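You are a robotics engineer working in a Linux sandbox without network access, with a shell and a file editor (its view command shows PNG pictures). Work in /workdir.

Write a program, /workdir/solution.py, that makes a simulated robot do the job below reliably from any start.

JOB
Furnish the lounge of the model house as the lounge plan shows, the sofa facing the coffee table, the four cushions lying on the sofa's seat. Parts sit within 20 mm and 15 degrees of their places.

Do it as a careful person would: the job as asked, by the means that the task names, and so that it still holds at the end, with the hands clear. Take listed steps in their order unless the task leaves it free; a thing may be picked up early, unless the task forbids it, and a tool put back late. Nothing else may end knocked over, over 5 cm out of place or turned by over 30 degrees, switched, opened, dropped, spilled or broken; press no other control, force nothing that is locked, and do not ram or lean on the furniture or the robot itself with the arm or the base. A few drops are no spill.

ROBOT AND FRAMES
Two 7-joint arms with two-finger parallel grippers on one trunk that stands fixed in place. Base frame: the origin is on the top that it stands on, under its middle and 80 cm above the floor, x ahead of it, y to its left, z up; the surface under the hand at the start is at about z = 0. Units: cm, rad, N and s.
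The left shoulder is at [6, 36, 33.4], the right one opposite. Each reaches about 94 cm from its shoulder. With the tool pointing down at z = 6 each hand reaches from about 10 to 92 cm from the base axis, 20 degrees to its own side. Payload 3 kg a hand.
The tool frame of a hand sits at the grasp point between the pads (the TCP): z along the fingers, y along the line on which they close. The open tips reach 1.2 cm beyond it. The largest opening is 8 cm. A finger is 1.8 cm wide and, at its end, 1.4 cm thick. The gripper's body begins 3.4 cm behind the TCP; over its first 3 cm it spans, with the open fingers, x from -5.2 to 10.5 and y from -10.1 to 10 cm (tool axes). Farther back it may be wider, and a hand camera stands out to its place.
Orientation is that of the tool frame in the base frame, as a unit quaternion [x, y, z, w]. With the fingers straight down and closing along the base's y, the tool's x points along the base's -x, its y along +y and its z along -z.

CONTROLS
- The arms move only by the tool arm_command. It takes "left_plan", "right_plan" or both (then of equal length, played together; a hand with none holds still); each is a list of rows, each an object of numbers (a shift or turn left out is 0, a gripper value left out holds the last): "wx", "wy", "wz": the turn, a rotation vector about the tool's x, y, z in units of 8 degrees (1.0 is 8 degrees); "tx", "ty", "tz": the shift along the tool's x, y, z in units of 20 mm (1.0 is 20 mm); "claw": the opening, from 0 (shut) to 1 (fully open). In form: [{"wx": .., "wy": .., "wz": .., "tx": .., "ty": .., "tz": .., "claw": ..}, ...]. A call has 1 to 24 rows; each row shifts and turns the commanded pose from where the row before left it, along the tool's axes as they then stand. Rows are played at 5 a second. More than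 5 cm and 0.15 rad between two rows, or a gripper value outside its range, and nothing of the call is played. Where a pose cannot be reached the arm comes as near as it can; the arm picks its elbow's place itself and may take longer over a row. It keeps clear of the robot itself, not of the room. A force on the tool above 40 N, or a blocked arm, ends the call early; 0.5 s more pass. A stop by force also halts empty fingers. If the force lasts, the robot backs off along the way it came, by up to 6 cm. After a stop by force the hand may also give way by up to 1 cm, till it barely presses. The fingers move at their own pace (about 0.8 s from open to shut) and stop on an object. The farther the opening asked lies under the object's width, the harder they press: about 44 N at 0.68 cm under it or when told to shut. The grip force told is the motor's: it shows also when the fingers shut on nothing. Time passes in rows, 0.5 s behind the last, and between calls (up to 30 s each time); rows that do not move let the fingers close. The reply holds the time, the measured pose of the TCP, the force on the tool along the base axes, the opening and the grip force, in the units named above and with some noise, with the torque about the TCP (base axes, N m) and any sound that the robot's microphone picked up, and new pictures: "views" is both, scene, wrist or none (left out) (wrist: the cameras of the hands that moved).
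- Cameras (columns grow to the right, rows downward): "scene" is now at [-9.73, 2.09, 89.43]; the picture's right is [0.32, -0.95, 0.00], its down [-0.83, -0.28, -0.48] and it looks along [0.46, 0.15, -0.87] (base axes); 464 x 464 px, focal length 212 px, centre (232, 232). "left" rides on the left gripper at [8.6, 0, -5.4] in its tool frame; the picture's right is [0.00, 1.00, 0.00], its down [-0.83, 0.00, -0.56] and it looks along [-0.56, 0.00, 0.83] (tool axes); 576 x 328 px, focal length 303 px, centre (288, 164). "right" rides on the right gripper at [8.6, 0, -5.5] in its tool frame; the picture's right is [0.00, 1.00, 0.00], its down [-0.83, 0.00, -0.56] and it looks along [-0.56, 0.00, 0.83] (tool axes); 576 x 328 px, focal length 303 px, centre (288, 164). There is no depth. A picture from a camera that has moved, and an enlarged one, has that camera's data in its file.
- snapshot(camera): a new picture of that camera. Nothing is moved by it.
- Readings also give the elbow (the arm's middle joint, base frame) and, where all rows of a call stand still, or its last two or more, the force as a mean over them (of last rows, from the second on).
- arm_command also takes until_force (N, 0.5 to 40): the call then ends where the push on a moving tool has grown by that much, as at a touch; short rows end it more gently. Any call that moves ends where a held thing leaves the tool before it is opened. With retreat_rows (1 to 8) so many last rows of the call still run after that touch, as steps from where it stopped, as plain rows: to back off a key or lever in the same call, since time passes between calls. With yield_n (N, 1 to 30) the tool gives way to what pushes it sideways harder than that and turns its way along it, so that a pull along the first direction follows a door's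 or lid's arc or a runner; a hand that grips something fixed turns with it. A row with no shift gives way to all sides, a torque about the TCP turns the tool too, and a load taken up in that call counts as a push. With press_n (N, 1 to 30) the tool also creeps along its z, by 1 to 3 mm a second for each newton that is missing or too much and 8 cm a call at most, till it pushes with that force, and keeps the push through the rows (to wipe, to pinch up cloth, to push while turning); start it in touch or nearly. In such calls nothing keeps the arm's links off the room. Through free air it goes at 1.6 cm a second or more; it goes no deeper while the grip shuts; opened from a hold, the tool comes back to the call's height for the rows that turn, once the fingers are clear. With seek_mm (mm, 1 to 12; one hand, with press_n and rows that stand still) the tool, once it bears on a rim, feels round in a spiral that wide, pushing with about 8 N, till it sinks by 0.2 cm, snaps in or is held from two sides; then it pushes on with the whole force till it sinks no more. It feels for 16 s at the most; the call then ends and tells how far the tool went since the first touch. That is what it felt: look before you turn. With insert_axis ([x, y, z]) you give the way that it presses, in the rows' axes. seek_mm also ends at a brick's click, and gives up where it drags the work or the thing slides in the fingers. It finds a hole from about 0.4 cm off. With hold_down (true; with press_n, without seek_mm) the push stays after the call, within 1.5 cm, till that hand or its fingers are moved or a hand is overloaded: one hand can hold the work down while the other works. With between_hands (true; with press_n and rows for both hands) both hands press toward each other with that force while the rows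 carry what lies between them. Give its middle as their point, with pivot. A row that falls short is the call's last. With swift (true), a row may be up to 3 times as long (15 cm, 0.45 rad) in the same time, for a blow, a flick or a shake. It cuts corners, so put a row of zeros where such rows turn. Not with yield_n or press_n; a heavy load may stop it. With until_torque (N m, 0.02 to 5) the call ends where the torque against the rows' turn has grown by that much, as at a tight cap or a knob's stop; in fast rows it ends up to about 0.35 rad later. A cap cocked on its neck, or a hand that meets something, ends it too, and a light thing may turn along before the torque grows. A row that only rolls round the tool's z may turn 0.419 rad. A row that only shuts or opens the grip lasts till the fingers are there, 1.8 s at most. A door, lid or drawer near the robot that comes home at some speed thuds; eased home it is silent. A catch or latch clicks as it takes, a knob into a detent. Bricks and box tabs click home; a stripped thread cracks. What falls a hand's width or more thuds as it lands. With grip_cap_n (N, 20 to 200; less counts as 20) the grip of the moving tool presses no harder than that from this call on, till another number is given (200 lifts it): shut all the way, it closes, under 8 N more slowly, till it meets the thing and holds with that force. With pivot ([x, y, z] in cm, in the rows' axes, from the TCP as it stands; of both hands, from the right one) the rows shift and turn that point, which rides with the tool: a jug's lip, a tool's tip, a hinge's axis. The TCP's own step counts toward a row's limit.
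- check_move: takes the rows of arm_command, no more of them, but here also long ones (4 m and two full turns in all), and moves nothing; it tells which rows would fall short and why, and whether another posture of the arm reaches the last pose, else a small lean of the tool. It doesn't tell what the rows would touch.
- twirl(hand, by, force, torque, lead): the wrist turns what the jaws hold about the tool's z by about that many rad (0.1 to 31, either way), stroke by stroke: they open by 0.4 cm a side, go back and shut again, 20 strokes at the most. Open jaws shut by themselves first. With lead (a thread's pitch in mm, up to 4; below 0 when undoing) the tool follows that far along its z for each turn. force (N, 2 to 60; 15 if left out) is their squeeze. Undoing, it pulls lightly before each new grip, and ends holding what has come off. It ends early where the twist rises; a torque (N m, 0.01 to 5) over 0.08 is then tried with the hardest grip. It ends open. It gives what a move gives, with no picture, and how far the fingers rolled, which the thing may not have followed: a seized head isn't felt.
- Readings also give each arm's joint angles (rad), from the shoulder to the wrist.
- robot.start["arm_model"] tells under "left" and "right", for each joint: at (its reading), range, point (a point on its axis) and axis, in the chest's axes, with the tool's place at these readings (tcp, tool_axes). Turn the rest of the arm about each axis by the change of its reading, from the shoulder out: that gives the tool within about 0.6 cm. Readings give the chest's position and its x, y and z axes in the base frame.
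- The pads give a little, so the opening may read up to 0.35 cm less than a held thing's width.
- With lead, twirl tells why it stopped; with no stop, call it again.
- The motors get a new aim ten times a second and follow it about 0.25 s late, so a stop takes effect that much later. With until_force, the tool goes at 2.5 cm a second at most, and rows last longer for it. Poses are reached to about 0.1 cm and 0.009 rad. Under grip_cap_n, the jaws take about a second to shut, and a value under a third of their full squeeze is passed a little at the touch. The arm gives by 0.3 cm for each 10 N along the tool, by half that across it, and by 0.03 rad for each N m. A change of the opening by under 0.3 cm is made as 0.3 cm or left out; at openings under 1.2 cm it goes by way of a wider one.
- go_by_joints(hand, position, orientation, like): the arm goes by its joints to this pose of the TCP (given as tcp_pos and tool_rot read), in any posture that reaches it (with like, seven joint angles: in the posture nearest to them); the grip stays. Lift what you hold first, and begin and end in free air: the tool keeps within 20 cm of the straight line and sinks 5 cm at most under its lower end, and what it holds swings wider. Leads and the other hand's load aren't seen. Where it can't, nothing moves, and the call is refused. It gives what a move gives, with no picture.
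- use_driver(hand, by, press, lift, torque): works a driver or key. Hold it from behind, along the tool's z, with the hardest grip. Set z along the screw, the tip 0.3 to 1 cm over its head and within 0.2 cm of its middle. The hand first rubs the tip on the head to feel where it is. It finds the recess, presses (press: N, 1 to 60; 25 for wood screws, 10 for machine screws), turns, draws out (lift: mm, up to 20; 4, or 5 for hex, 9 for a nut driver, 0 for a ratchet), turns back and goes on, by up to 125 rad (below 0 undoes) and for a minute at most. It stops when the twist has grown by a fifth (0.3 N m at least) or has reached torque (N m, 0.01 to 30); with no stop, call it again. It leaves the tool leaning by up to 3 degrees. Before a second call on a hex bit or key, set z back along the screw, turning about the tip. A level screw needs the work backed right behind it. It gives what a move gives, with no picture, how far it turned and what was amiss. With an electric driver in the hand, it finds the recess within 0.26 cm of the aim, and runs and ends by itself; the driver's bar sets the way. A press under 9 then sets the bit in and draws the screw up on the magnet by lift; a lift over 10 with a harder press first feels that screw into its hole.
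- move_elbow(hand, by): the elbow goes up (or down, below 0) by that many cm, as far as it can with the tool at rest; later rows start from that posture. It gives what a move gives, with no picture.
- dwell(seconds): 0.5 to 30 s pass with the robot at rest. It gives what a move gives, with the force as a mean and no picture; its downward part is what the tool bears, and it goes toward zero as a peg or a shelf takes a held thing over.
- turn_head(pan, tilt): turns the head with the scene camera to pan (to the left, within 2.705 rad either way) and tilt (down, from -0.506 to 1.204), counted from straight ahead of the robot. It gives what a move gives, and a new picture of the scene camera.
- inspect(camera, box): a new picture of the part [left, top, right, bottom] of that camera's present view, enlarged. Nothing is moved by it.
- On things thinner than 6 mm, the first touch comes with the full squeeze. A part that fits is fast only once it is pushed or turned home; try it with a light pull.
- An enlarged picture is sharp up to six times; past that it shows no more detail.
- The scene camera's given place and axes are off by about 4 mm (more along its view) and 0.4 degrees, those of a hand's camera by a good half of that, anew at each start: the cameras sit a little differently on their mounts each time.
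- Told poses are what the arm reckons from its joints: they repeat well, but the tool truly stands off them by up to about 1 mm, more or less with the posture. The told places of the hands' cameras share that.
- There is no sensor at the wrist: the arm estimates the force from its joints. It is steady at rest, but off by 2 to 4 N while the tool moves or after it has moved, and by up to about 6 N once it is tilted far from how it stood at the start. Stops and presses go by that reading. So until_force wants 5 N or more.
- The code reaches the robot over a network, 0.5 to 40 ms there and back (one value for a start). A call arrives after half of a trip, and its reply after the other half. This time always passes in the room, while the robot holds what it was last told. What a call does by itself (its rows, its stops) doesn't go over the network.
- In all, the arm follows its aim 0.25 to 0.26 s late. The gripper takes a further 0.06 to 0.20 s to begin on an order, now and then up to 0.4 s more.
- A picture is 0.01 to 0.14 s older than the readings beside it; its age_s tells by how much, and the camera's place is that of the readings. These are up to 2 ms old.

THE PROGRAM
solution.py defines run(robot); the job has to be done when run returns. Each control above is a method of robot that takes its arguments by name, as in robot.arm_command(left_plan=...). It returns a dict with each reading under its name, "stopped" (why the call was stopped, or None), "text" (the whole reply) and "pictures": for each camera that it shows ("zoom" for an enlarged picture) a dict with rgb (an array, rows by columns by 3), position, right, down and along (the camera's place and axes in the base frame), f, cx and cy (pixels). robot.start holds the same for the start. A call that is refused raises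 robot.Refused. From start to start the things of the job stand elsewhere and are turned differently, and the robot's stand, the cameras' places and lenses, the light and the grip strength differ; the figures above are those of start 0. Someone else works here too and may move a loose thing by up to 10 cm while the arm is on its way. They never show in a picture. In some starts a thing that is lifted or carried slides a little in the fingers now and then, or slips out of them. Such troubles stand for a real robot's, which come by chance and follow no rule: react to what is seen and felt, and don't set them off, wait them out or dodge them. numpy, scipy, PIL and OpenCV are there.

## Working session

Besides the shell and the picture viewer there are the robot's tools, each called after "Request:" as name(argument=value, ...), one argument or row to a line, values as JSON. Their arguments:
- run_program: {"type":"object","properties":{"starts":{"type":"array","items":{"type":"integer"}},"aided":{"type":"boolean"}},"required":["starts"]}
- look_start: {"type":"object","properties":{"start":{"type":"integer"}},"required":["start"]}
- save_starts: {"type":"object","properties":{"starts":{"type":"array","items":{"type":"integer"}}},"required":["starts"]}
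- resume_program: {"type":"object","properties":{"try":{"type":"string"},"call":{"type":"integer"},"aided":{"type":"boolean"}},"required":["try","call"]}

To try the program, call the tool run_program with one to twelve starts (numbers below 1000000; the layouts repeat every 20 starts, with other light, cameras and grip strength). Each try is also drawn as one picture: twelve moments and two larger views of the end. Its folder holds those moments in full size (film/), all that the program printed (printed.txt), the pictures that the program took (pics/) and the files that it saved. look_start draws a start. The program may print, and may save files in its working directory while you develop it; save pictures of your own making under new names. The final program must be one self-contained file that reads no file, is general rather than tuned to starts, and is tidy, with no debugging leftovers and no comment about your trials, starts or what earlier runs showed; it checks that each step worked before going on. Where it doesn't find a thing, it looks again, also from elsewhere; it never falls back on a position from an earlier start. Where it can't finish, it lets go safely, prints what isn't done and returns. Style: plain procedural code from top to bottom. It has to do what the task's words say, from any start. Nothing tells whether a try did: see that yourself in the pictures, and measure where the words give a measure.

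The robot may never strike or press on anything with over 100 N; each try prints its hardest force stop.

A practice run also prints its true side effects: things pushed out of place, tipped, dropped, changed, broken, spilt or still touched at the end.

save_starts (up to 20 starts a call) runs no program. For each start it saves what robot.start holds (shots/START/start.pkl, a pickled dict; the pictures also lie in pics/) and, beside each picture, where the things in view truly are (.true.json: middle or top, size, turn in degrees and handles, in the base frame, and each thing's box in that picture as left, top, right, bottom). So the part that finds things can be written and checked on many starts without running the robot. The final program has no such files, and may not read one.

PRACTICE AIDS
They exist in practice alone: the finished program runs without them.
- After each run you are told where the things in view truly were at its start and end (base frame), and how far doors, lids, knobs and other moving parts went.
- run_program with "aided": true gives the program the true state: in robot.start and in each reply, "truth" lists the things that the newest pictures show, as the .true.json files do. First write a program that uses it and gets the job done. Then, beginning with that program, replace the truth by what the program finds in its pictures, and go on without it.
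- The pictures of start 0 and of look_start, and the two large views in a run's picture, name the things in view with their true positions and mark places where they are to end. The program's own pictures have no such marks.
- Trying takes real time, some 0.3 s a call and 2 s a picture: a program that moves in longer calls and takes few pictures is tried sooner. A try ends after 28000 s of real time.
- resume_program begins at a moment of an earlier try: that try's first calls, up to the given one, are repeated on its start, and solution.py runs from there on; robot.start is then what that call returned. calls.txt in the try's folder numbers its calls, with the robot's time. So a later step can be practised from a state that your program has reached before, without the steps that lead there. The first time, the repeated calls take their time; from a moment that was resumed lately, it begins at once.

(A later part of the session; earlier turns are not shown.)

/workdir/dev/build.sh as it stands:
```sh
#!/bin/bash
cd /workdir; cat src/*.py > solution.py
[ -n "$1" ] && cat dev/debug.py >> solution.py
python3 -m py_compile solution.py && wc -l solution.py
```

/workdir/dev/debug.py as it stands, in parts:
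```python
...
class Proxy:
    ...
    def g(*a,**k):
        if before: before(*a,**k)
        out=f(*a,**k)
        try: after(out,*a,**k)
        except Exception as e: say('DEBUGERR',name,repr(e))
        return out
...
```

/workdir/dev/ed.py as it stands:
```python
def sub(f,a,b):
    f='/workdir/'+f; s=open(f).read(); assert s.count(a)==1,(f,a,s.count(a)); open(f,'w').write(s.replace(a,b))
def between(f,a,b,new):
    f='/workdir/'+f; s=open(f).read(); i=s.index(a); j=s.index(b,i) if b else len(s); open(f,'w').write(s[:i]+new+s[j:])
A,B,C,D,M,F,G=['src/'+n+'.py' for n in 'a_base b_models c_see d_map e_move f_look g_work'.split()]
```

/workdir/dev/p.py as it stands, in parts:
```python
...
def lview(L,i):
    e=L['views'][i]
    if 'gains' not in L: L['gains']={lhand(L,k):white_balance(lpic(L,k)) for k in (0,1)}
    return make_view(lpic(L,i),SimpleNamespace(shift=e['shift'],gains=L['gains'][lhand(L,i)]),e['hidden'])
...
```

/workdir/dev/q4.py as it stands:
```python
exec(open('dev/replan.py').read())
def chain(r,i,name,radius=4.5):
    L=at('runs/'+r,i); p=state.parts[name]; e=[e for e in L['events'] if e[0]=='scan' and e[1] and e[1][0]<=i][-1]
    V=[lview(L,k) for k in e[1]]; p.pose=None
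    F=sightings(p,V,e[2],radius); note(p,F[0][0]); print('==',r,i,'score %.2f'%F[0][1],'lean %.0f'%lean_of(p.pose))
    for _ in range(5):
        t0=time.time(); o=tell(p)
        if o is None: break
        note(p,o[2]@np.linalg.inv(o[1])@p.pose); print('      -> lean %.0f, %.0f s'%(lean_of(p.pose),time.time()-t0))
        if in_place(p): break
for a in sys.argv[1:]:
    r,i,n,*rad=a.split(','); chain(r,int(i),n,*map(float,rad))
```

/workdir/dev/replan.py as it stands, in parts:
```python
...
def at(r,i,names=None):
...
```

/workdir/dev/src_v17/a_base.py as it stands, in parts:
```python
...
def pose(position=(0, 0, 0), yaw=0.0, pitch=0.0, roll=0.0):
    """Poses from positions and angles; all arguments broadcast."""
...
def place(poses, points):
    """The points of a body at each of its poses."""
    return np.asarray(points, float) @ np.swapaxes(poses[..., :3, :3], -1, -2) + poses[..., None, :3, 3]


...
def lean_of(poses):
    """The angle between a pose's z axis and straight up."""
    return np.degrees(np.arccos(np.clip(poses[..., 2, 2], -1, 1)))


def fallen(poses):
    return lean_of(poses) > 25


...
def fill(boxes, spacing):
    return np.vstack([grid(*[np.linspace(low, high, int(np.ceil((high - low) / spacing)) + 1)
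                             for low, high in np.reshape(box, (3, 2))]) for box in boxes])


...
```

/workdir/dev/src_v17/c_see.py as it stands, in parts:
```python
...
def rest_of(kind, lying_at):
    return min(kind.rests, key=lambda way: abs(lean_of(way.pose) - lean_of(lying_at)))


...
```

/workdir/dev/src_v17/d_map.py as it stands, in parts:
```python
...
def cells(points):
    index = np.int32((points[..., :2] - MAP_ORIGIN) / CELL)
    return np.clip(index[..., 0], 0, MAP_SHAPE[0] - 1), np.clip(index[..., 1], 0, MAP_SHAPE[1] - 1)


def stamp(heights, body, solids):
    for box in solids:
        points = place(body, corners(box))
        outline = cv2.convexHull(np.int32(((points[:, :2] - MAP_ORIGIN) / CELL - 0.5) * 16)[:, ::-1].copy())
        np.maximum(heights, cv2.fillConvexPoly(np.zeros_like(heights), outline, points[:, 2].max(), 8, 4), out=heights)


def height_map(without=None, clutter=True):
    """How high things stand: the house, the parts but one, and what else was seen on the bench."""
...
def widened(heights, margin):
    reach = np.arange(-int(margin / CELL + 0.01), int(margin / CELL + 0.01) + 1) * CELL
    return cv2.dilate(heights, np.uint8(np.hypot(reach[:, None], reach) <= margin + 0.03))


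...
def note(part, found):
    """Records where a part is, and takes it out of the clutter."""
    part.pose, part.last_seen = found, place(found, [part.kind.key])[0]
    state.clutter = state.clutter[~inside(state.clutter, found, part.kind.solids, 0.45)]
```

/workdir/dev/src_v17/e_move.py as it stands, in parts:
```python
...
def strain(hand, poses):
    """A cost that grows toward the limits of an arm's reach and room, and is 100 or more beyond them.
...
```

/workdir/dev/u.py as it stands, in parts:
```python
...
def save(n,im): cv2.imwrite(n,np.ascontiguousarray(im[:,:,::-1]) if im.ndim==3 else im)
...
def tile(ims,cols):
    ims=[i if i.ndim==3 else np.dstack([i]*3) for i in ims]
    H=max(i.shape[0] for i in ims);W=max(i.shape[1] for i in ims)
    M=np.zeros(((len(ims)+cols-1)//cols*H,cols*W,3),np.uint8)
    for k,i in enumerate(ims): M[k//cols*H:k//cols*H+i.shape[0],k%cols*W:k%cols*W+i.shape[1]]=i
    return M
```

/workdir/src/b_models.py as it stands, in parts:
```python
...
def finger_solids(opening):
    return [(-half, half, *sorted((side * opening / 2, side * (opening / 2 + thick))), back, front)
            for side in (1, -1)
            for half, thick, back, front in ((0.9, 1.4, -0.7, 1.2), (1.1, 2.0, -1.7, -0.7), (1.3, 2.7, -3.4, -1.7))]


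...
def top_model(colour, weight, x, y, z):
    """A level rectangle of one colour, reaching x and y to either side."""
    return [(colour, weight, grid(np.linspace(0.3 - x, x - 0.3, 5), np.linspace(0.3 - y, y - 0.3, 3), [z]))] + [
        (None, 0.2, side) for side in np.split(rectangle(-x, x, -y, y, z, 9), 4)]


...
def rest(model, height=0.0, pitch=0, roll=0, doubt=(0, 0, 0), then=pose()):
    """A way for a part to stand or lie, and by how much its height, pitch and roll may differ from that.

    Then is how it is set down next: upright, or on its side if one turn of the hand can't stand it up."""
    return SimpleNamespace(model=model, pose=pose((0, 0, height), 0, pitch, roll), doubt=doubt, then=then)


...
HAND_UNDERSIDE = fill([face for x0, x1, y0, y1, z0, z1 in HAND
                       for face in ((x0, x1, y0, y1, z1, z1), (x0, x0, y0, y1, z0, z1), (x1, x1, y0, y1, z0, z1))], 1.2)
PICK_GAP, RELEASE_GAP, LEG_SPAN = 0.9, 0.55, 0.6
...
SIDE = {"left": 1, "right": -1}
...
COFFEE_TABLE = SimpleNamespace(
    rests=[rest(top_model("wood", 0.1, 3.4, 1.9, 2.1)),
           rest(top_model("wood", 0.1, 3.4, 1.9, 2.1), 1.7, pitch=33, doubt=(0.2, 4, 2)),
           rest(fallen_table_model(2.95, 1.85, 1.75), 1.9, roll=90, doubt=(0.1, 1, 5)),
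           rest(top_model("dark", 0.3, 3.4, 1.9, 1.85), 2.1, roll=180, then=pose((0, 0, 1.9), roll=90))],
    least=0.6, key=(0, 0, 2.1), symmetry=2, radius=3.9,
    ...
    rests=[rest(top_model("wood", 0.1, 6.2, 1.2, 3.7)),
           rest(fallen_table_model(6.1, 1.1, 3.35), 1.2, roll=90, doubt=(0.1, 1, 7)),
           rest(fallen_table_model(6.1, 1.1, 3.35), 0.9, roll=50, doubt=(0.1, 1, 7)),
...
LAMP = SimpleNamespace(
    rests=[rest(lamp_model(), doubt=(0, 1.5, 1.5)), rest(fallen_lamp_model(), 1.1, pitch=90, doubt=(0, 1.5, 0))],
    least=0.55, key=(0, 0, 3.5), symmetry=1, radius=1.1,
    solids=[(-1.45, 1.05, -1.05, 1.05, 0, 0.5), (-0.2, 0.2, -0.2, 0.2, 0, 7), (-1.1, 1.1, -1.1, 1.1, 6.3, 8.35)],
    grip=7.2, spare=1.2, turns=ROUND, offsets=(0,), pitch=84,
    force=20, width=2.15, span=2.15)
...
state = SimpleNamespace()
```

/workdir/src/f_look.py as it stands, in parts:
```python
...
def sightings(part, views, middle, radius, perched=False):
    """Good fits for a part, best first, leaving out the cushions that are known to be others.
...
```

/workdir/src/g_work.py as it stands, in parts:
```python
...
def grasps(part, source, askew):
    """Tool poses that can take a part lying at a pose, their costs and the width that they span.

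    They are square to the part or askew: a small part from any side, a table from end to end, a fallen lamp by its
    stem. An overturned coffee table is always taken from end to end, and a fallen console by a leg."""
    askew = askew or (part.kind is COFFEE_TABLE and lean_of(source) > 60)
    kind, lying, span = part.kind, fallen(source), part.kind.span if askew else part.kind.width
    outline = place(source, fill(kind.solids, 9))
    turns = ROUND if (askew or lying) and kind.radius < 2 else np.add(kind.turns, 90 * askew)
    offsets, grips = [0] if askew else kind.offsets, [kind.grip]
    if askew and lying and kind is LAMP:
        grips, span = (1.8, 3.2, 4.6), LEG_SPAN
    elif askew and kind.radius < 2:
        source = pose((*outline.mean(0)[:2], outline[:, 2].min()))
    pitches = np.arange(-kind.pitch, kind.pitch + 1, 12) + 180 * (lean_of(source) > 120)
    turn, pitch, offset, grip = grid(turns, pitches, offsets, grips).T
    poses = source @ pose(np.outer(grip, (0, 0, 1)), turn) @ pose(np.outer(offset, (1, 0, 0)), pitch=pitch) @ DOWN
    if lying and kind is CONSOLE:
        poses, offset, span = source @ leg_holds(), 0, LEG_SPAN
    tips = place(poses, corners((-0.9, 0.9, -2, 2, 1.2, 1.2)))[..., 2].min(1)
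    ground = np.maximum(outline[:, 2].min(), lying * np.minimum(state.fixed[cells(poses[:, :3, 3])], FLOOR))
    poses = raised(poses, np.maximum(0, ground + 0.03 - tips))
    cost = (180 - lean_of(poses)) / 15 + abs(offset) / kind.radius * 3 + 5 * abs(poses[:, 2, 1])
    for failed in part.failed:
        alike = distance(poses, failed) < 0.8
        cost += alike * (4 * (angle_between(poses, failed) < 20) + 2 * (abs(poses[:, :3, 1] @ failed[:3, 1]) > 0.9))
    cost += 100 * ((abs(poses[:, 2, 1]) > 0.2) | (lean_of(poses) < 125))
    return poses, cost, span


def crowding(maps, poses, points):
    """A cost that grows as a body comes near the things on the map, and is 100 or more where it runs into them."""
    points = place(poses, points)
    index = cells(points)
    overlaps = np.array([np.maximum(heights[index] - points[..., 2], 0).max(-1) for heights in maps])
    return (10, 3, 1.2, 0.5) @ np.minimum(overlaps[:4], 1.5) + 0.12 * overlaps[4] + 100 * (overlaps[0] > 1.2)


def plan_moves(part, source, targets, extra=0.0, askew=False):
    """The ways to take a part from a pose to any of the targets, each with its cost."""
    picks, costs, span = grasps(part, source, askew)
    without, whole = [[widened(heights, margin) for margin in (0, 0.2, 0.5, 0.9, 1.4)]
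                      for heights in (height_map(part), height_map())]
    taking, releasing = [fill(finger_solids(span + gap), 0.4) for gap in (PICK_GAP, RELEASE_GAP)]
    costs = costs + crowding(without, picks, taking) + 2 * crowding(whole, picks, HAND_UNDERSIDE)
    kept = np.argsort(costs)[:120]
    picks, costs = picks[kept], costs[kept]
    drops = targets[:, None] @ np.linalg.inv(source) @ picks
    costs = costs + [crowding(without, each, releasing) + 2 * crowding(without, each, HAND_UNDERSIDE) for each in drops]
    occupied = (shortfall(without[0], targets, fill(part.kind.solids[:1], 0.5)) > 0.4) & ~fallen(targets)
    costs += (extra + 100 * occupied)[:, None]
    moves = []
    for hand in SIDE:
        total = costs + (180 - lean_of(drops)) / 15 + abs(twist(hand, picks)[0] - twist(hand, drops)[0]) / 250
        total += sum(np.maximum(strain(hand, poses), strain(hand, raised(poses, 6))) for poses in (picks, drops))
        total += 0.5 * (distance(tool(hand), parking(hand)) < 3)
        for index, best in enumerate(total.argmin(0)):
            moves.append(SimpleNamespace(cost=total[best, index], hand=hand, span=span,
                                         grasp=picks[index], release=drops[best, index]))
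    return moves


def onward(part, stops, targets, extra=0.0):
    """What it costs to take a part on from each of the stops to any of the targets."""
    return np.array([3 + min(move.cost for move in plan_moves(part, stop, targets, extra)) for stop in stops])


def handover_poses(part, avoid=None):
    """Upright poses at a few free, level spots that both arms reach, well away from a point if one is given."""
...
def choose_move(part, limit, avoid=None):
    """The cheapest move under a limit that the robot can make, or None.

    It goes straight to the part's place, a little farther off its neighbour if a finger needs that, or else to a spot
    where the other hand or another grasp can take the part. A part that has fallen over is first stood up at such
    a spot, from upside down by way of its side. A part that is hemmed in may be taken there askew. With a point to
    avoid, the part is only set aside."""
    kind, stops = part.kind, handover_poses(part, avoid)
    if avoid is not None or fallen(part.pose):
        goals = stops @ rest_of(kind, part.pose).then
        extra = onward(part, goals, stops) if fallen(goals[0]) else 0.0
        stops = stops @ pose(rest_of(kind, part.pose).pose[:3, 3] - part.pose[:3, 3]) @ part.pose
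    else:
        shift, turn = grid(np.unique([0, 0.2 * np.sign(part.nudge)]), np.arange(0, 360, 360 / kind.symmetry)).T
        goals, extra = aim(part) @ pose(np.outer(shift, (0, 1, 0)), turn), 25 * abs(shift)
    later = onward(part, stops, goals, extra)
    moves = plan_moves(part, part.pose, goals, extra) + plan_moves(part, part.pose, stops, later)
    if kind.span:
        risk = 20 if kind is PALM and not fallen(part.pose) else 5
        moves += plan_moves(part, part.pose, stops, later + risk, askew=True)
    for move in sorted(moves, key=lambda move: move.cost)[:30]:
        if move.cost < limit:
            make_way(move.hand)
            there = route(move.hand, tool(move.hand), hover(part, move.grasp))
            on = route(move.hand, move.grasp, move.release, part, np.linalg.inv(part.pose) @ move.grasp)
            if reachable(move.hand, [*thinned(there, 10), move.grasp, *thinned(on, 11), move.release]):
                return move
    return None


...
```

```bash
cd /workdir && cat > dev/q5.py <<'E'
exec(open('dev/q4.py').read().split('for a in sys')[0])
def why(r,i,name,radius=4.5):
    L=at('runs/'+r,i); p=state.parts[name]; e=[e for e in L['events'] if e[0]=='scan' and e[1] and e[1][0]<=i][-1]
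    V=[lview(L,k) for k in e[1]]; p.pose=None
    F=sightings(p,V,e[2],radius); note(p,F[0][0]); print('==',r,i,p.pose[:3,3].round(1),'lean %.0f'%lean_of(p.pose))
    picks,c,span=grasps(p,p.pose,False)
    without, whole = [[widened(h, m) for m in (0, 0.2, 0.5, 0.9, 1.4)] for h in (height_map(p), height_map())]
    f=crowding(without,picks,fill(finger_solids(span+PICK_GAP),.4)); b=2*crowding(whole,picks,HAND_UNDERSIDE); b2=2*crowding(without,picks,HAND_UNDERSIDE)
    for k in np.argsort(c+f+b)[:14]:
        if c[k]<100:
            pts=place(picks[k],HAND_UNDERSIDE); s=whole[0][cells(pts)]-pts[:,2]
            print('  ',picks[k][:3,3].round(1),'axis',picks[k][:3,2].round(1),'c %.0f fingers %.0f body %.0f/%.0f'%(c[k],f[k],b[k],b2[k]),'worst',pts[s.argmax()].round(1),s.max().round(1),'strain',[round(float(strain(h,picks[k]))) for h in SIDE])
    print('  spots',handover_poses(p)[::8,:3,3].round(1).tolist())
for a in sys.argv[1:]:
    r,i,n,*rad=a.split(','); why(r,int(i),n,*map(float,rad))
E
timeout 560 python3 dev/q5.py 053_start186,94,console,16 053_start195,175,console "053_start195,50,coffee table,16" "052_start191,330,coffee table"
```

```text
== 053_start186 94 [37.5  8.4  3.7] lean 180
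   [31.4  8.1  4. ] axis [ 0.  0. -1.] c 0 fingers 0 body 0/0 worst [41.7  7.9  7.4] -3.7 strain [101, 0]
   [31.6 10.2  4. ] axis [-0. -0. -1.] c 0 fingers 0 body 0/0 worst [41.9  8.9  7.4] -3.7 strain [102, 0]
   [31.4  8.1  4. ] axis [-0. -0. -1.] c 0 fingers 0 body 1/1 worst [31.4  8.1  7.4] -3.7 strain [0, 101]
   [43.7  8.7  4. ] axis [-0. -0. -1.] c 0 fingers 3 body 0/0 worst [49.4  8.   7.4] -3.7 strain [0, 101]
   [43.7  8.7  4. ] axis [-0. -0. -1.] c 0 fingers 3 body 0/0 worst [49.4  8.   7.4] -3.7 strain [101, 0]
   [31.3  7.7  3.8] axis [ 0.1  0.7 -0.7] c 3 fingers 0 body 0/0 worst [32.4  0.6  3.4] -3.4 strain [0, 104]
   [31.3  7.6  3.8] axis [ 0.1  0.8 -0.6] c 4 fingers 0 body 0/0 worst [28.5  1.2  1.9] -1.9 strain [0, 104]
   [43.5  6.5  4. ] axis [ 0.  0. -1.] c 0 fingers 4 body 0/0 worst [43.6  7.7  7.4] -3.0 strain [101, 0]
   [43.5  6.5  4. ] axis [-0. -0. -1.] c 0 fingers 4 body 0/0 worst [43.6  7.7  7.4] -3.0 strain [0, 101]
   [43.8  9.1  3.8] axis [-0.1 -0.7 -0.7] c 3 fingers 3 body 0/0 worst [42.7 16.2  3.4] -2.2 strain [101, 3]
   [43.4  6.1  3.8] axis [ 0.1  0.7 -0.7] c 3 fingers 4 body 0/0 worst [49.7  1.3  4.8] -1.1 strain [0, 104]
   [43.4  6.1  3.8] axis [ 0.1  0.7 -0.7] c 3 fingers 4 body 1/1 worst [44.3 -5.5  0.1] -0.1 strain [101, 3]
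   [31.6 10.2  4. ] axis [-0. -0. -1.] c 0 fingers 0 body 9/9 worst [30.6 20.3  8.8] 0.3 strain [1, 101]
   [43.4  6.   3.8] axis [ 0.1  0.8 -0.6] c 4 fingers 4 body 1/1 worst [49.7  1.1  3.9] -0.2 strain [0, 104]
  spots [[44.0, 26.0, 1.2], [44.0, 26.0, 1.2], [50.0, 25.1, 1.2]]
== 053_start195 175 [44.4  1.7  2.3] lean 91
   [40.1 -2.7  3.8] axis [-0.4  0.4 -0.8] c 2 fingers 0 body 0/0 worst [46.4 -6.1  4.3] -3.1 strain [0, 1]
   [40.2 -2.7  3.8] axis [-0.5  0.5 -0.7] c 3 fingers 0 body 0/0 worst [52.5 -7.1  7.2] -0.2 strain [0, 1]
   [40.1 -2.7  3.8] axis [-0.4  0.4 -0.8] c 2 fingers 0 body 2/2 worst [50.1 -9.3  1.5] -0.3 strain [1, 0]
   [47.3  7.4  3.9] axis [ 0. -0. -1.] c 0 fingers 0 body 6/6 worst [52.9 16.4  7.3] -2.1 strain [0, 1]
   [47.3  7.4  3.9] axis [ 0. -0. -1.] c 0 fingers 0 body 6/6 worst [52.9 16.4  7.3] -2.1 strain [1, 0]
   [47.1  7.6  3.8] axis [ 0.4 -0.4 -0.8] c 2 fingers 0 body 35/35 worst [43.6 13.9  4. ] 1.2 strain [4, 0]
   [38.8 -1.3  3.9] axis [ 0. -0. -1.] c 0 fingers 0 body 245/245 worst [33.9 -2.9  7.3] 1.8 strain [0, 1]
   [38.8 -1.3  3.9] axis [ 0. -0. -1.] c 0 fingers 0 body 245/245 worst [33.9 -2.9  7.3] 1.8 strain [1, 0]
   [47.1  7.6  3.8] axis [ 0.4 -0.4 -0.8] c 2 fingers 0 body 245/245 worst [37.2 14.2  1. ] 4.1 strain [3, 1]
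   [47.   7.7  3.7] axis [ 0.5 -0.5 -0.7] c 3 fingers 1 body 245/245 worst [43.6 13.9  2.5] 2.7 strain [4, 0]
   [40.2 -2.7  3.8] axis [-0.5  0.5 -0.7] c 3 fingers 0 body 246/246 worst [49.7 -8.8 -1. ] 2.2 strain [1, 0]
   [48.7  6.   3.8] axis [-0.4  0.4 -0.8] c 2 fingers 1 body 246/246 worst [58.9 -0.9 11.6] 7.9 strain [0, 1]
   [47.   7.7  3.7] axis [ 0.5 -0.5 -0.7] c 3 fingers 1 body 246/246 worst [37.7 13.6 -1.4] 6.6 strain [3, 1]
   [48.8  6.   3.8] axis [-0.5  0.5 -0.7] c 3 fingers 1 body 247/247 worst [59.3 -1.3  8. ] 11.5 strain [7, 4]
  spots [[44.2, 2.0, 1.2], [44.2, 2.0, 1.2], [50.2, 1.0, 1.2]]
== 053_start195 50 [ 41.6 -12.5   2.3] lean 97
   [ 42.2 -14.4   2.1] axis [-0.1  0.2 -1. ] c 1 fingers 122 body 0/0 worst [ 49.7 -15.2   4.8] -1.3 strain [0, 101]
   [ 42.2 -14.4   2.1] axis [-0.1  0.2 -1. ] c 1 fingers 122 body 0/0 worst [ 45.8 -25.7   4.2] -1.0 strain [101, 0]
   [ 42.2 -14.4   2.1] axis [-0.1  0.4 -0.9] c 2 fingers 122 body 0/0 worst [ 49.9 -15.7   4.2] -0.6 strain [0, 101]
   [ 42.2 -14.4   2.1] axis [-0.2  0.6 -0.8] c 2 fingers 122 body 9/9 worst [ 48.9 -16.4   3.4] 0.2 strain [1, 101]
   [ 42.2 -14.4   2.1] axis [-0.2  0.7 -0.7] c 3 fingers 122 body 38/38 worst [ 46.8 -22.    2.3] 1.2 strain [102, 101]
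   [ 42.2 -14.4   2.1] axis [-0.1  0.4 -0.9] c 2 fingers 122 body 245/245 worst [ 45.9 -25.8   1.7] 1.6 strain [101, 0]
   [ 42.2 -14.4   2.1] axis [-0.2  0.6 -0.8] c 2 fingers 122 body 245/245 worst [ 46.  -26.1   0. ] 3.3 strain [102, 0]
   [ 42.2 -14.4   2.1] axis [-0.2  0.7 -0.7] c 3 fingers 122 body 246/246 worst [ 46.  -26.2  -1.8] 5.2 strain [103, 0]
  spots [[44.2, 2.0, 1.2], [17.2, 1.9, 0.0], [40.2, -22.0, 0.0]]
== 052_start191 330 [32.1 -0.2  2.1] lean 180
   [32.1 -0.2  1.2] axis [ 0. -0. -1.] c 0 fingers 0 body 0/0 worst [31.1 -3.7  4.6] -2.5 strain [0, 1]
   [32.1 -0.2  1.2] axis [-0.  0. -1.] c 0 fingers 0 body 0/0 worst [35.   1.9  4.6] -2.5 strain [0, 0]
   [32.1 -0.2  1.4] axis [-0.2  0.1 -1. ] c 1 fingers 0 body 0/0 worst [31.7 -4.1  4.5] -2.4 strain [0, 1]
   [32.1 -0.2  1.4] axis [ 0.2 -0.1 -1. ] c 1 fingers 0 body 0/0 worst [29.3 -1.1  4.5] -2.4 strain [2, 1]
   [32.1 -0.2  1.4] axis [-0.2  0.1 -1. ] c 1 fingers 0 body 0/0 worst [35.6  1.6  4.5] -2.4 strain [0, 0]
   [32.1 -0.2  1.4] axis [ 0.2 -0.1 -1. ] c 1 fingers 0 body 0/0 worst [32.5  3.6  4.5] -2.4 strain [3, 0]
   [32.1 -0.2  1.5] axis [ 0.3 -0.2 -0.9] c 2 fingers 0 body 0/0 worst [32.9  3.4  4.6] -2.5 strain [3, 0]
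   [32.1 -0.2  1.5] axis [ 0.3 -0.2 -0.9] c 2 fingers 0 body 0/0 worst [20.9  4.6  1.4] -0.6 strain [3, 1]
   [32.1 -0.2  1.5] axis [-0.3  0.2 -0.9] c 2 fingers 0 body 0/0 worst [31.3 -3.9  4.6] -2.5 strain [1, 1]
   [32.1 -0.2  1.5] axis [-0.3  0.2 -0.9] c 2 fingers 0 body 0/0 worst [40.7 -8.9  1.4] -0.5 strain [1, 0]
   [32.1 -0.2  1.5] axis [ 0.5 -0.3 -0.8] c 2 fingers 0 body 0/0 worst [27.5  5.3  1.8] -1.8 strain [3, 0]
   [32.1 -0.2  1.5] axis [ 0.6 -0.4 -0.7] c 3 fingers 0 body 1/1 worst [27.6  5.2  0.4] -0.4 strain [4, 0]
   [32.1 -0.2  1.5] axis [-0.5  0.3 -0.8] c 2 fingers 0 body 2/2 worst [40.9  3.5  4.7] -0.7 strain [3, 1]
   [32.1 -0.2  1.5] axis [ 0.5 -0.3 -0.8] c 2 fingers 0 body 36/36 worst [21.1  4.5 -1.1] 1.1 strain [3, 1]
  spots [[33.9, 7.0, 0.0], [30.9, -2.0, 0.0], [38.9, 30.0, 1.2]]
```

```bash
cd /workdir && cat > dev/q6.py <<'E'
exec(open('dev/q4.py').read().split('for a in sys')[0])
def why(r,i,name,radius=4.5):
    L=at('runs/'+r,i); p=state.parts[name]; e=[e for e in L['events'] if e[0]=='scan' and e[1] and e[1][0]<=i][-1]
    V=[lview(L,k) for k in e[1]]; p.pose=None
    F=sightings(p,V,e[2],radius); note(p,F[0][0]); print('==',r,i,p.pose[:3,3].round(1),'lean %.0f'%lean_of(p.pose))
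    without=[widened(height_map(p), m) for m in (0, 0.2, 0.5, 0.9, 1.4)]
    S=handover_poses(p)
    side=p.kind.rests[1 if name=='console' else 2].pose
    picks,c,span=grasps(p,pose((40,0,0))@side,False); holds=np.linalg.inv(pose((40,0,0))@side)@picks[c<100]
    up=holds[lean_of(holds)>=125]
    for s in S[::8]:
        for nm,R in (('side',side),('upright',np.eye(4))):
            out=[]
            for t in range(0,360,45):
                D=s@pose(yaw=t)@R@up
                f=crowding(without,D,fill(finger_solids(span+.5),.4)); b=2*crowding(without,D,HAND_UNDERSIDE); st=np.minimum(strain('left',D),strain('right',D))
                k=np.argmin(f+b+st); out.append('%.0f/%.0f/%.0f'%(f[k],b[k],st[k]))
            print(s[:3,3].round(1),nm,len(up),' '.join(out))
    H=height_map(p); im=cv2.applyColorMap(np.uint8(np.clip(H[50:400,250:800]*25,0,255)),cv2.COLORMAP_JET)[::-1,::-1,::-1]
    return np.ascontiguousarray(im)
ims=[]
for a in sys.argv[1:]:
    r,i,n,*rad=a.split(','); ims.append(why(r,int(i),n,*map(float,rad)))
save('v/a.png',tile(ims,len(ims)))
E
timeout 560 python3 dev/q6.py 053_start186,94,console,16 053_start195,175,console "052_start191,330,coffee table"
```

```text
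== 053_start186 94 [37.5  8.4  3.7] lean 180
[44.  26.   1.2] side 8 1/245/0 0/0/0 0/246/0 0/31/3 0/0/102 0/25/102 0/0/1 0/0/0
[44.  26.   1.2] upright 8 0/0/102 0/37/102 0/20/1 0/1/3 1/245/0 0/0/0 0/247/7 0/251/1
[44.  26.   1.2] side 8 1/245/0 0/0/0 0/246/0 0/31/3 0/0/102 0/25/102 0/0/1 0/0/0
[44.  26.   1.2] upright 8 0/0/102 0/37/102 0/20/1 0/1/3 1/245/0 0/0/0 0/247/7 0/251/1
[50.  25.1  1.2] side 8 0/245/0 2/247/0 123/249/1 0/251/3 0/245/0 0/34/1 0/0/4 0/0/4
[50.  25.1  1.2] upright 8 0/245/0 0/245/1 0/0/10 0/33/6 0/245/0 0/248/0 123/250/107 0/252/3
== 053_start195 175 [44.4  1.7  2.3] lean 91
[44.2  2.   1.2] side 8 1/245/0 0/0/0 0/246/0 0/36/0 0/0/0 0/25/0 0/0/1 0/0/0
[44.2  2.   1.2] upright 8 0/0/0 0/245/0 0/20/1 0/1/0 1/245/0 0/0/0 0/247/7 0/248/0
[44.2  2.   1.2] side 8 1/245/0 0/0/0 0/246/0 0/36/0 0/0/0 0/25/0 0/0/1 0/0/0
[44.2  2.   1.2] upright 8 0/0/0 0/245/0 0/20/1 0/1/0 1/245/0 0/0/0 0/247/7 0/248/0
[50.2  1.   1.2] side 8 0/245/0 0/247/0 123/249/0 0/250/0 0/245/0 0/245/0 0/0/3 0/0/3
[50.2  1.   1.2] upright 8 0/245/0 0/245/0 0/0/10 0/33/3 0/245/0 0/248/0 123/250/107 0/251/0
== 052_start191 330 [32.1 -0.2  2.1] lean 180
[33.9  7.   0. ] side 4 121/1/1 120/37/0 11/245/0 122/245/0 122/245/4 122/245/0 3/26/1 0/0/0
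[33.9  7.   0. ] upright 4 1/245/3 1/15/0 18/10/1 0/0/0 2/20/0 15/27/0 122/28/0 3/245/0
[30.9 -2.   0. ] side 4 0/248/7 6/0/4 0/0/0 122/1/0 6/32/3 0/0/0 14/0/2 0/0/0
[30.9 -2.   0. ] upright 4 3/1/1 0/0/0 0/0/2 1/0/0 1/0/7 0/2/1 0/0/0 0/0/0
[38.9 30.   1.2] side 4 0/245/0 0/247/0 0/247/7 0/250/103 0/246/1 0/245/102 0/246/0 0/245/3
[38.9 30.   1.2] upright 4 0/246/1 0/245/102 0/9/3 0/8/2 0/245/0 0/246/0 0/246/3 0/2/102
```

View /workdir/v/a.png

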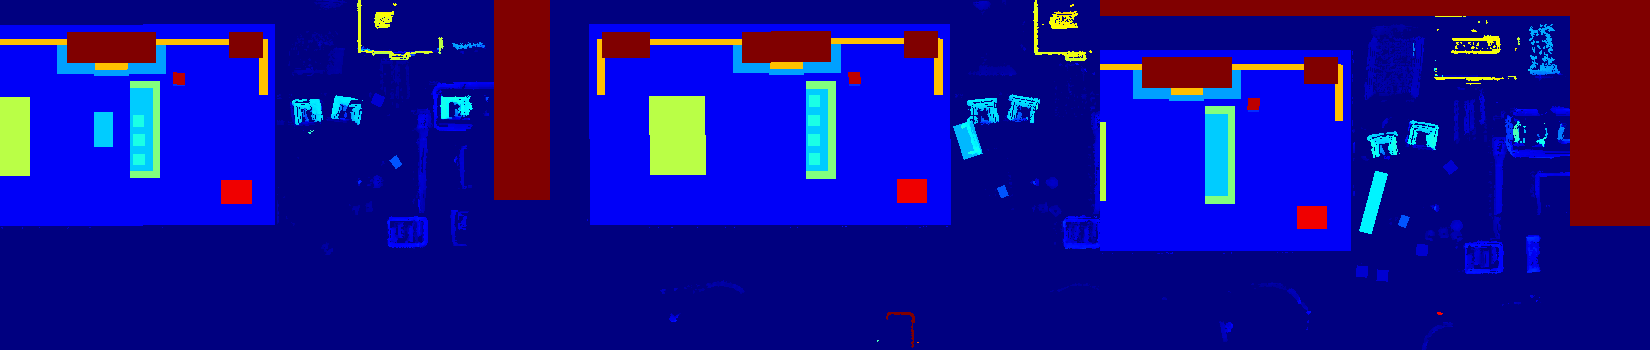

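```bash
cd /workdir && python3 - <<'E'
s=open('dev/q6.py').read()
a=s.index("    for s in S[::8]:"); b=s.index("    H=height_map")
s=s[:a]+'''    s=S[0]
    for h in up:
        print('hold',h[:3,3].round(1),'axis',h[:3,2].round(2),'cam',h[:3,0].round(2))
        for nm,R in (('side',side),('upri',np.eye(4))):
            D=s@pose(yaw=np.arange(0,360,45))@R@h
            f=crowding(without,D,fill(finger_solids(span+.5),.4)); b=2*crowding(without,D,HAND_UNDERSIDE)
            print('   ',nm,np.int32(f+b),np.int32(strain('left',D)),np.int32(strain('right',D)))
'''+s[b:]
open('dev/q7.py','w').write(s)
E
timeout 560 python3 dev/q7.py 053_start195,175,console "052_start191,330,coffee table"
```

```text
== 053_start195 175 [44.4  1.7  2.3] lean 91
hold [-6.1  1.5  2.3] axis [ 0.   -0.67 -0.74] cam [-0.   -0.74  0.67]
    side [246 245 249 250 253 246 244 246] [101   0 107   3   0   3   3   0] [  3   0 107 108 101   0   1   4]
    upri [  0 368 245   0 247 248 245 250] [104   3   2   0   0   0 107   0] [  0   0   3   3 102   3 107   0]
hold [-6.1  1.6  2.2] axis [ 0.   -0.81 -0.59] cam [-0.   -0.59  0.81]
    side [246 245 248 247 246 245   0 245] [101   0   0   0   0   3   3   0] [  3   0   0   7 101   0   0   3]
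    upri [244 368 245 244 247 251 246 252] [104   6 110 107   0 107 107   0] [  0   3 110   4 102   7 108   1]
hold [-6.1  1.5  2.3] axis [-0.   -0.67 -0.74] cam [ 0.    0.74 -0.67]
    side [246   0 247 250 253 245  31 245] [  0   0 107   3 101   3   3   0] [104   0 107 108   0   0   1   4]
    upri [245 367 246 245 247 249 246 250] [  3   3   2   0 101   0 107   0] [101   0   3   3   1   3 107   0]
hold [-6.1  1.6  2.2] axis [-0.   -0.81 -0.59] cam [ 0.    0.59 -0.81]
    side [246   0 246 247 246  25   0 245] [  0   0   0   0 101   3   3   0] [104   0   0   7   0   0   0   3]
    upri [245 368 246 245 247 251 247 252] [  3   6 110 107 101 108 107   0] [101   3 110   4   1   7 108   2]
hold [6.1 1.5 2.3] axis [ 0.   -0.67 -0.74] cam [-0.   -0.74  0.67]
    side [247 249 246 251 245 367 246 245] [101 108 107   0   3   3   2   3] [  1   3 107   1 101   0   3   3]
    upri [246 244  19 245 246   0 246 247] [101   3   3   0   0   0   7   0] [  0   0   1   6 104   0   7   7]
hold [6.1 1.6 2.2] axis [ 0.   -0.81 -0.59] cam [-0.   -0.59  0.81]
    side [247 248 245 249 244 367 245 244] [101   0 107   0   3   3   2   0] [  0   1   7   0 101   0   3   3]
    upri [247 245 244 245 246 244 247 250] [102   3 110   3   0   0 107 107] [  0 107 108 110 104   7 107 108]
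hold [6.1 1.5 2.3] axis [-0.   -0.67 -0.74] cam [ 0.    0.74 -0.67]
    side [247 248 245 251  24 367 245  31] [  0 107 107   0 104   3   2   3] [102   3 107   1   0   0   3   3]
    upri [246 245 244 246 246 245 248 247] [  0   3   3   0 101   0   7   0] [101   0   1   6   3   0   7   7]
hold [6.1 1.6 2.2] axis [-0.   -0.81 -0.59] cam [ 0.    0.59 -0.81]
    side [247 247 245  36   0 367 245   0] [  0   0 107   0 104   3   2   0] [101   1   7   0   0   0   3   3]
    upri [247 246 245 246 246 246 249 250] [  1   3 110   3 101   1 107 107] [101 107 108 110   3   7 107 109]
== 052_start191 330 [32.1 -0.2  2.1] lean 180
hold [0. 0. 2.] axis [-0.   -0.59 -0.81] cam [-0.   -0.81  0.59]
    side [367 367 367 368 367 368 248 250] [104   1   0   0   3 110 110 107] [  3   0   3   1 208 208 107 110]
    upri [243  16  28   0  21  43 150 247] [104  11   3   0   0   0   0   0] [107   0   1   3 104   0   0   0]
hold [0. 0. 2.] axis [-0.   -0.74 -0.67] cam [-0.   -0.67  0.74]
    side [365 364 256 367 367 367 247 245] [102   0   0   0   3   6   3   0] [  3   0   0   0 208 101   0   3]
    upri [249 256 157  31 246  41 367 259] [104  10   3   0   0   0   0   0] [107   0   0   3 104   0   0   0]
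hold [0. 0. 2.] axis [-0.   -0.74 -0.67] cam [ 0.    0.67 -0.74]
    side [122 156 255 367 367 367  28   0] [  1   0   0   0 104   7   3   0] [104   0   0   0 107   0   0   3]
    upri [250 257 367 245 248 260 368 260] [  3  10   3   0 101   0   0   0] [208   0   0   3   3   0   0   0]
hold [0. 0. 2.] axis [-0.   -0.59 -0.81] cam [ 0.    0.81 -0.59]
    side [125 367 367 368 367 367 247   5] [  3   1   0   0 104 111 110 107] [104   0   3   0 107 107 107 110]
    upri [245 246  51 239  21 260 367 248] [  3  10   3   0 101   0   0   0] [208   0   1   3   3   0   0   0]
```

```bash
cd /workdir && python3 - <<'E'
exec(open('dev/ed.py').read())
sub(B,'''1.9, roll=90, doubt=(0.1, 1, 5)),
           rest(top_model("dark", 0.3, 3.4, 1.9, 1.85), 2.1, roll=180, then=pose((0, 0, 1.9), roll=90))],''',
'''1.9, roll=90, doubt=(0.1, 1, 5),
                then=pose((0, 0, 0.6), roll=18)),
           rest(top_model("dark", 0.3, 3.4, 1.9, 1.85), 2.1, roll=180, then=pose((0, 0, 2.1), roll=96))],''')
sub(B,'''1.2, roll=90, doubt=(0.1, 1, 7)),''','''1.2, roll=90, doubt=(0.1, 1, 7),
                then=pose((0, 0, 0.2), roll=10)),''')
sub(B,'''    Then is how it is set down next: upright, or on its side if one turn of the hand can't stand it up."""''',
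'''    Then is how it is set down next: upright or nearly so, or on its side if one turn of the hand can't stand it up."""''')
sub(G,'''    askew = askew or (part.kind is COFFEE_TABLE and lean_of(source) > 60)
''','')
sub(G,'''    if askew and lying and kind is LAMP:
''','''    if kind is COFFEE_TABLE and lean_of(source) > 60:
        turns, offsets, span = (90, 270), (-1.3, 0, 1.3), kind.span
    elif askew and lying and kind is LAMP:
''')
sub(G,'''    without, whole = [[widened(heights, margin) for margin in (0, 0.2, 0.5, 0.9, 1.4)]
                      for heights in (height_map(part), height_map())]
''','''    without, whole = height_map(part), height_map(part)
    stamp(whole, source, part.kind.solids)
    without, whole = [[widened(heights, margin) for margin in (0, 0.2, 0.5, 0.9, 1.4)] for heights in (without, whole)]
''')
E
timeout 560 python3 dev/q4.py 053_start186,109,console 053_start186,94,console,16 053_start195,175,console "052_start191,330,coffee table" "052_start191,336,coffee table"
```

```text
== 053_start186 109 score 0.70 lean 180
console [46.3 28.5  4.9] [276.9, 276.5, 26.9] ('left', array([42.5, 33.4,  5.2]), 48, 0, array([43. ,  8.8,  4. ]), -42, 0)
      -> lean 180, 10 s
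console [38.1  5.   3.7] [25.2, 21.9, 25.4] ('right', array([35.1, -0.5,  3.8]), 138, 42, array([33.7,  0.8,  2.7]), 135, 48)
      -> lean 90, 10 s
console [38.1  5.   1.2] [6.6, 6.8, 10.1] ('right', array([35.3, -0.8,  2.8]), 135, 36, array([32.9,  1.6,  2.6]), 135, 44)
      -> lean 10, 5 s
console [38.1  5.   0.2] [1.9, 3.8, 7.3] ('left', array([38.5,  4.6,  3.7]), -135, 10, array([44.1, 34.6,  4.8]), 0, 0)
      -> lean 0, 2 s
== 053_start186 94 score 0.70 lean 180
console [37.5  8.4  3.7] [382.1, 278.3, 165.6] None
== 053_start195 175 score 0.71 lean 91
console [44.4  1.7  2.3] [251.9, 252.4, 18.7] ('left', array([47.3,  7.4,  3.9]), -44, 1, array([42.2,  8.1,  4.1]), 1, 1)
      -> lean 91, 5 s
console [44.2  2.   2.4] [252.1, 9.2, 12.9] ('right', array([41.9,  8.1,  3.9]), 1, 37, array([38.1,  3.2,  3.8]), 90, 44)
      -> lean 10, 5 s
console [44.2  2.   1.4] [10.4, 4.8, 8.3] ('right', array([44.2,  1.4,  4.9]), 0, 10, array([44. ,  9.6,  4.8]), 0, 0)
      -> lean 0, 2 s
== 052_start191 330 score 0.84 lean 180
coffee table [32.1 -0.2  2.1] [167.3, 173.7, 178.7] None
== 052_start191 336 score 0.79 lean 180
coffee table [39.2 54.1  3.3] [413.1, 271.7, 276.7] None
```

```bash
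cd /workdir && cat > dev/q8.py <<'E'
exec(open('dev/q4.py').read().split('for a in sys')[0])
L=at('runs/053_start186',94); p=state.parts['console']; e=[e for e in L['events'] if e[0]=='scan' and e[1] and e[1][0]<=94][-1]
V=[lview(L,k) for k in e[1]]; p.pose=None; note(p,sightings(p,V,e[2],16)[0][0])
c=state.clutter; n=c[np.linalg.norm(c[:,:2]-(38.1,5),axis=1)<7]; print(len(n)); print(place(np.linalg.inv(p.pose),n).round(1)[:40].tolist()); print(n[:,2].round(1)[:40])
L=at('runs/052_start191',330); p=state.parts['coffee table']; e=[e for e in L['events'] if e[0]=='scan' and e[1] and e[1][0]<=330][-1]
V=[lview(L,k) for k in e[1]]; p.pose=None; note(p,sightings(p,V,e[2],4.5)[0][0])
S=handover_poses(p); G=S@rest_of(p.kind,p.pose).then
print(S[::8,:3,3].round(1).tolist())
print('to side',np.int32([min(m.cost for m in plan_moves(p,p.pose,g[None])) for g in G]))
print('onward ',np.int32(onward(p,G,S)))
G2=S@p.kind.rests[2].then
print('onward2',np.int32(onward(p,S@p.kind.rests[2].pose,G2)))
E
python3 dev/q8.py
```

```text
20
[[0.5, -2.0, 3.4], [0.5, -2.1, 3.4], [0.6, -2.0, 3.4], [0.6, -2.1, 3.4], [0.7, -2.0, 3.4], [0.7, -2.1, 3.4], [0.7, -2.2, 3.4], [5.8, -0.2, -0.5], [5.8, -0.3, -0.6], [5.8, -0.4, -0.6], [5.9, -0.3, -0.5], [5.9, -0.4, -0.5], [5.9, -0.6, -0.6], [5.9, -0.7, -0.5], [6.3, 0.2, -0.6], [6.3, 0.1, -0.7], [6.3, -0.1, -0.7], [6.3, -0.2, -0.7], [6.3, -0.3, -0.7], [6.3, -0.4, -0.7]]
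[0.3 0.3 0.3 0.3 0.3 0.3 0.3 4.2 4.3 4.3 4.2 4.2 4.3 4.2 4.3 4.4 4.4 4.4
 4.4 4.4]
[[33.9, 7.0, 0.0], [30.9, -2.0, 0.0], [38.9, 30.0, 1.2]]
to side [ 51 254  15  11  10  33 260 252  15   9  24  29  12  14   7  43  47 353
 254  12 252 252 261 256]
onward  [150 149 186 270 184 369 153 147 173 183 151 244 260 152 172 172 258 257
 263 358 257 358 258 259]
onward2 [ 11  10  16  14  17  22  10   9  13   9   8  10  12   8  11   8 253 166
 176  45  14 355  67  10]
```

```bash
cd /workdir && python3 - <<'E'
exec(open('dev/ed.py').read())
sub(G,'''        extra = onward(part, goals, stops) if fallen(goals[0]) else 0.0
''','''        extra = onward(part, goals, stops @ rest_of(kind, goals[0]).then).clip(0, 30) if fallen(goals[0]) else 0.0
''')
sub(D,'found, part.kind.solids, 0.45)]','found, part.kind.solids, 0.9 if fallen(found) else 0.45)]')
E
timeout 560 python3 dev/q4.py 053_start186,109,console 053_start186,94,console,16 "052_start191,330,coffee table" "052_start191,336,coffee table"
```

```text
== 053_start186 109 score 0.70 lean 180
console [46.3 28.5  4.9] [271.4, 268.5, 21.4] ('left', array([42.5, 33.4,  5.2]), 48, 0, array([43. ,  8.8,  4. ]), -42, 0)
      -> lean 180, 9 s
console [38.1  5.   3.7] [19.6, 16.3, 19.8] ('right', array([35.1, -0.5,  3.8]), 138, 42, array([33.7,  0.8,  2.7]), 135, 48)
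      -> lean 90, 9 s
console [38.1  5.   1.2] [6.6, 6.8, 10.1] ('right', array([35.3, -0.8,  2.8]), 135, 36, array([32.9,  1.6,  2.6]), 135, 44)
      -> lean 10, 5 s
console [38.1  5.   0.2] [1.9, 3.8, 7.3] ('left', array([38.5,  4.6,  3.7]), -135, 10, array([44.1, 34.6,  4.8]), 0, 0)
      -> lean 0, 2 s
== 053_start186 94 score 0.70 lean 180
console [37.5  8.4  3.7] [264.6, 29.7, 22.7] ('right', array([31.6, 10.2,  4. ]), 83, 0, array([46.9, 20.6,  5.2]), -142, 0)
      -> lean 180, 9 s
console [44.  26.   4.9] [19.7, 18.4, 21.9] ('left', array([46.6, 20.3,  5. ]), 38, 42, array([28.9,  1.6,  2.7]), -45, 48)
      -> lean 90, 9 s
console [33.1  6.   1.2] [32.5, 6.2, 9.6] ('right', array([27.1,  3.3,  2.7]), 135, 48, array([33.5,  1. ,  2.7]), 135, 32)
      -> lean 10, 5 s
console [37.1  6.   0.2] [1.9, 5.5, 7.6] ('left', array([36.6,  6.5,  3.7]), -135, 10, array([44.1, 34.6,  4.8]), 0, 0)
      -> lean 0, 2 s
== 052_start191 330 score 0.84 lean 180
coffee table [32.1 -0.2  2.1] [19.0, 25.0, 30.0] ('right', array([31. ,  0.5,  1.5]), 146, 48, array([30.2, -2. ,  3.3]), 180, 36)
      -> lean 96, 16 s
coffee table [30.9 -2.   2.1] [8.5, 13.9, 18.9] ('left', array([28.8, -2. ,  3.2]), 180, 48, array([31.6, -2. ,  2.9]), 180, 30)
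      -> lean 18, 9 s
coffee table [30.9 -2.   0.6] [106.9, 110.8, 14.0] ('left', array([30.3, -2. ,  2.5]), 180, 6, array([30.9, -2. ,  2. ]), 0, 12)
      -> lean 0, 2 s
coffee table [30.9 -2.  -0. ] [3.1, 6.6, 11.9] ('left', array([30.9, -1. ,  2. ]), -90, 0, array([37.9, 54.2,  3.2]), 0, 0)
      -> lean 0, 2 s
== 052_start191 336 score 0.79 lean 180
coffee table [39.2 54.1  3.3] [179.6, 38.2, 43.2] ('left', array([39.2, 52.8,  2.4]), -90, 0, array([32. , 10.1,  1.2]), -135, 0)
      -> lean 180, 17 s
coffee table [32.9 11.   2.1] [31.2, 34.7, 39.7] ('left', array([32. , 10.1,  1.5]), -135, 48, array([36.2, -3. ,  3.3]), 180, 36)
      -> lean 96, 17 s
coffee table [36.9 -3.   2.1] [8.4, 13.6, 18.6] ('left', array([35. , -3. ,  1.9]), 180, 48, array([36.3, -3. ,  2.5]), 180, 30)
      -> lean 18, 9 s
coffee table [36.9 -3.   0.6] [107.3, 112.3, 13.6] ('left', array([36.3, -3. ,  2.5]), 0, 6, array([36.9, -3. ,  2. ]), -135, 12)
      -> lean 0, 2 s
coffee table [36.9 -3.   0. ] [3.4, 6.9, 11.9] ('left', array([36.2, -2.3,  2. ]), -45, 0, array([37.9, 54.2,  3.2]), 0, 0)
      -> lean 0, 2 s
```

```bash
cd /workdir && dev/build.sh debug && awk 'length>120' src/*.py; cp -r src dev/src_v18
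```

```text
1356 solution.py
```

Request:
resume_program(
  try="runs/052_start191",
  call=214,
  aided=true,
)

```text
start 191: the program ran to its end; ended at 2343 s after 1070 calls; force stops 0; side effects: none; picture: runs/054_start191/film.png
truly, at the start (base frame, cm): miniature grey sofa middle [25.0, 58.0, 3.2], turned 0.0 degrees; miniature console table middle [29.5, 15.3, 1.9], turned -105.0 degrees; miniature floor lamp middle [34.5, -5.3, 4.2], turned -74.0 degrees; miniature coffee table middle [35.0, 5.5, 1.1], turned -80.0 degrees; miniature box tree middle [54.7, 46.3, 12.8], turned -90.0 degrees; model house middle [40.0, 56.0, 20.6], turned -90.0 degrees; keep box lid middle [60.6, -5.0, 5.9], turned to -0.0 degrees (shut 0.0, open 105.0); miniature log middle [53.9, 47.8, 4.7], turned -90.0 degrees; miniature log middle [53.7, 47.0, 4.4], turned -90.0 degrees; miniature log middle [54.0, 48.5, 4.4], turned -90.0 degrees; miniature rug middle [57.4, 11.2, 0.1], its own corners [[50.4, 16.6, 0.1], [50.3, 6.8, 0.1], [64.2, 6.0, 0.1], [64.3, 15.8, 0.1]], 100% lying open; miniature log middle [53.7, 48.4, 3.5], turned -90.0 degrees; wooden keep box middle [61.0, -5.0, 2.8], turned -90.0 degrees; miniature log middle [54.0, 46.5, 3.4], turned -90.0 degrees; miniature armchair middle [43.0, 5.5, 1.8], turned -10.0 degrees; miniature log middle [53.9, 49.0, 3.4], turned -90.0 degrees
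truly, at the end (base frame, cm): miniature grey sofa middle [39.0, 45.9, 3.2], turned -90.0 degrees; miniature cushion middle [44.5, 47.2, 3.7], turned 0.0 degrees; miniature cushion middle [40.8, 47.1, 3.7], turned 180.0 degrees; miniature cushion middle [36.9, 47.3, 3.7], turned 90.0 degrees; miniature cushion middle [33.2, 47.1, 3.7], turned 90.0 degrees; miniature console table middle [38.7, 39.4, 3.1], turned -90.0 degrees; miniature potted palm middle [42.2, 39.5, 6.0], turned -89.0 degrees; miniature floor lamp middle [49.2, 39.3, 5.4], turned -91.0 degrees; miniature coffee table middle [38.9, 54.3, 2.3], turned -90.0 degrees
truly, parts that move: keep box lid turns from 0 (shut) to 105 (open) degrees: -0 at the start, -0 to -0 on the way, -0 at the end; curing box door turns from 0 (shut) to 115 (open) degrees: 0 at the start, 0 to 0 on the way, 0 at the end; miniature lamp switch slides from 0 (shut) to 4 (open) mm: 0 at the start, 0 to 0 on the way, 0 at the end
The fingers didn't get hold of the console.
The console isn't seen where it was.
The lounge is furnished as the plan shows.
```

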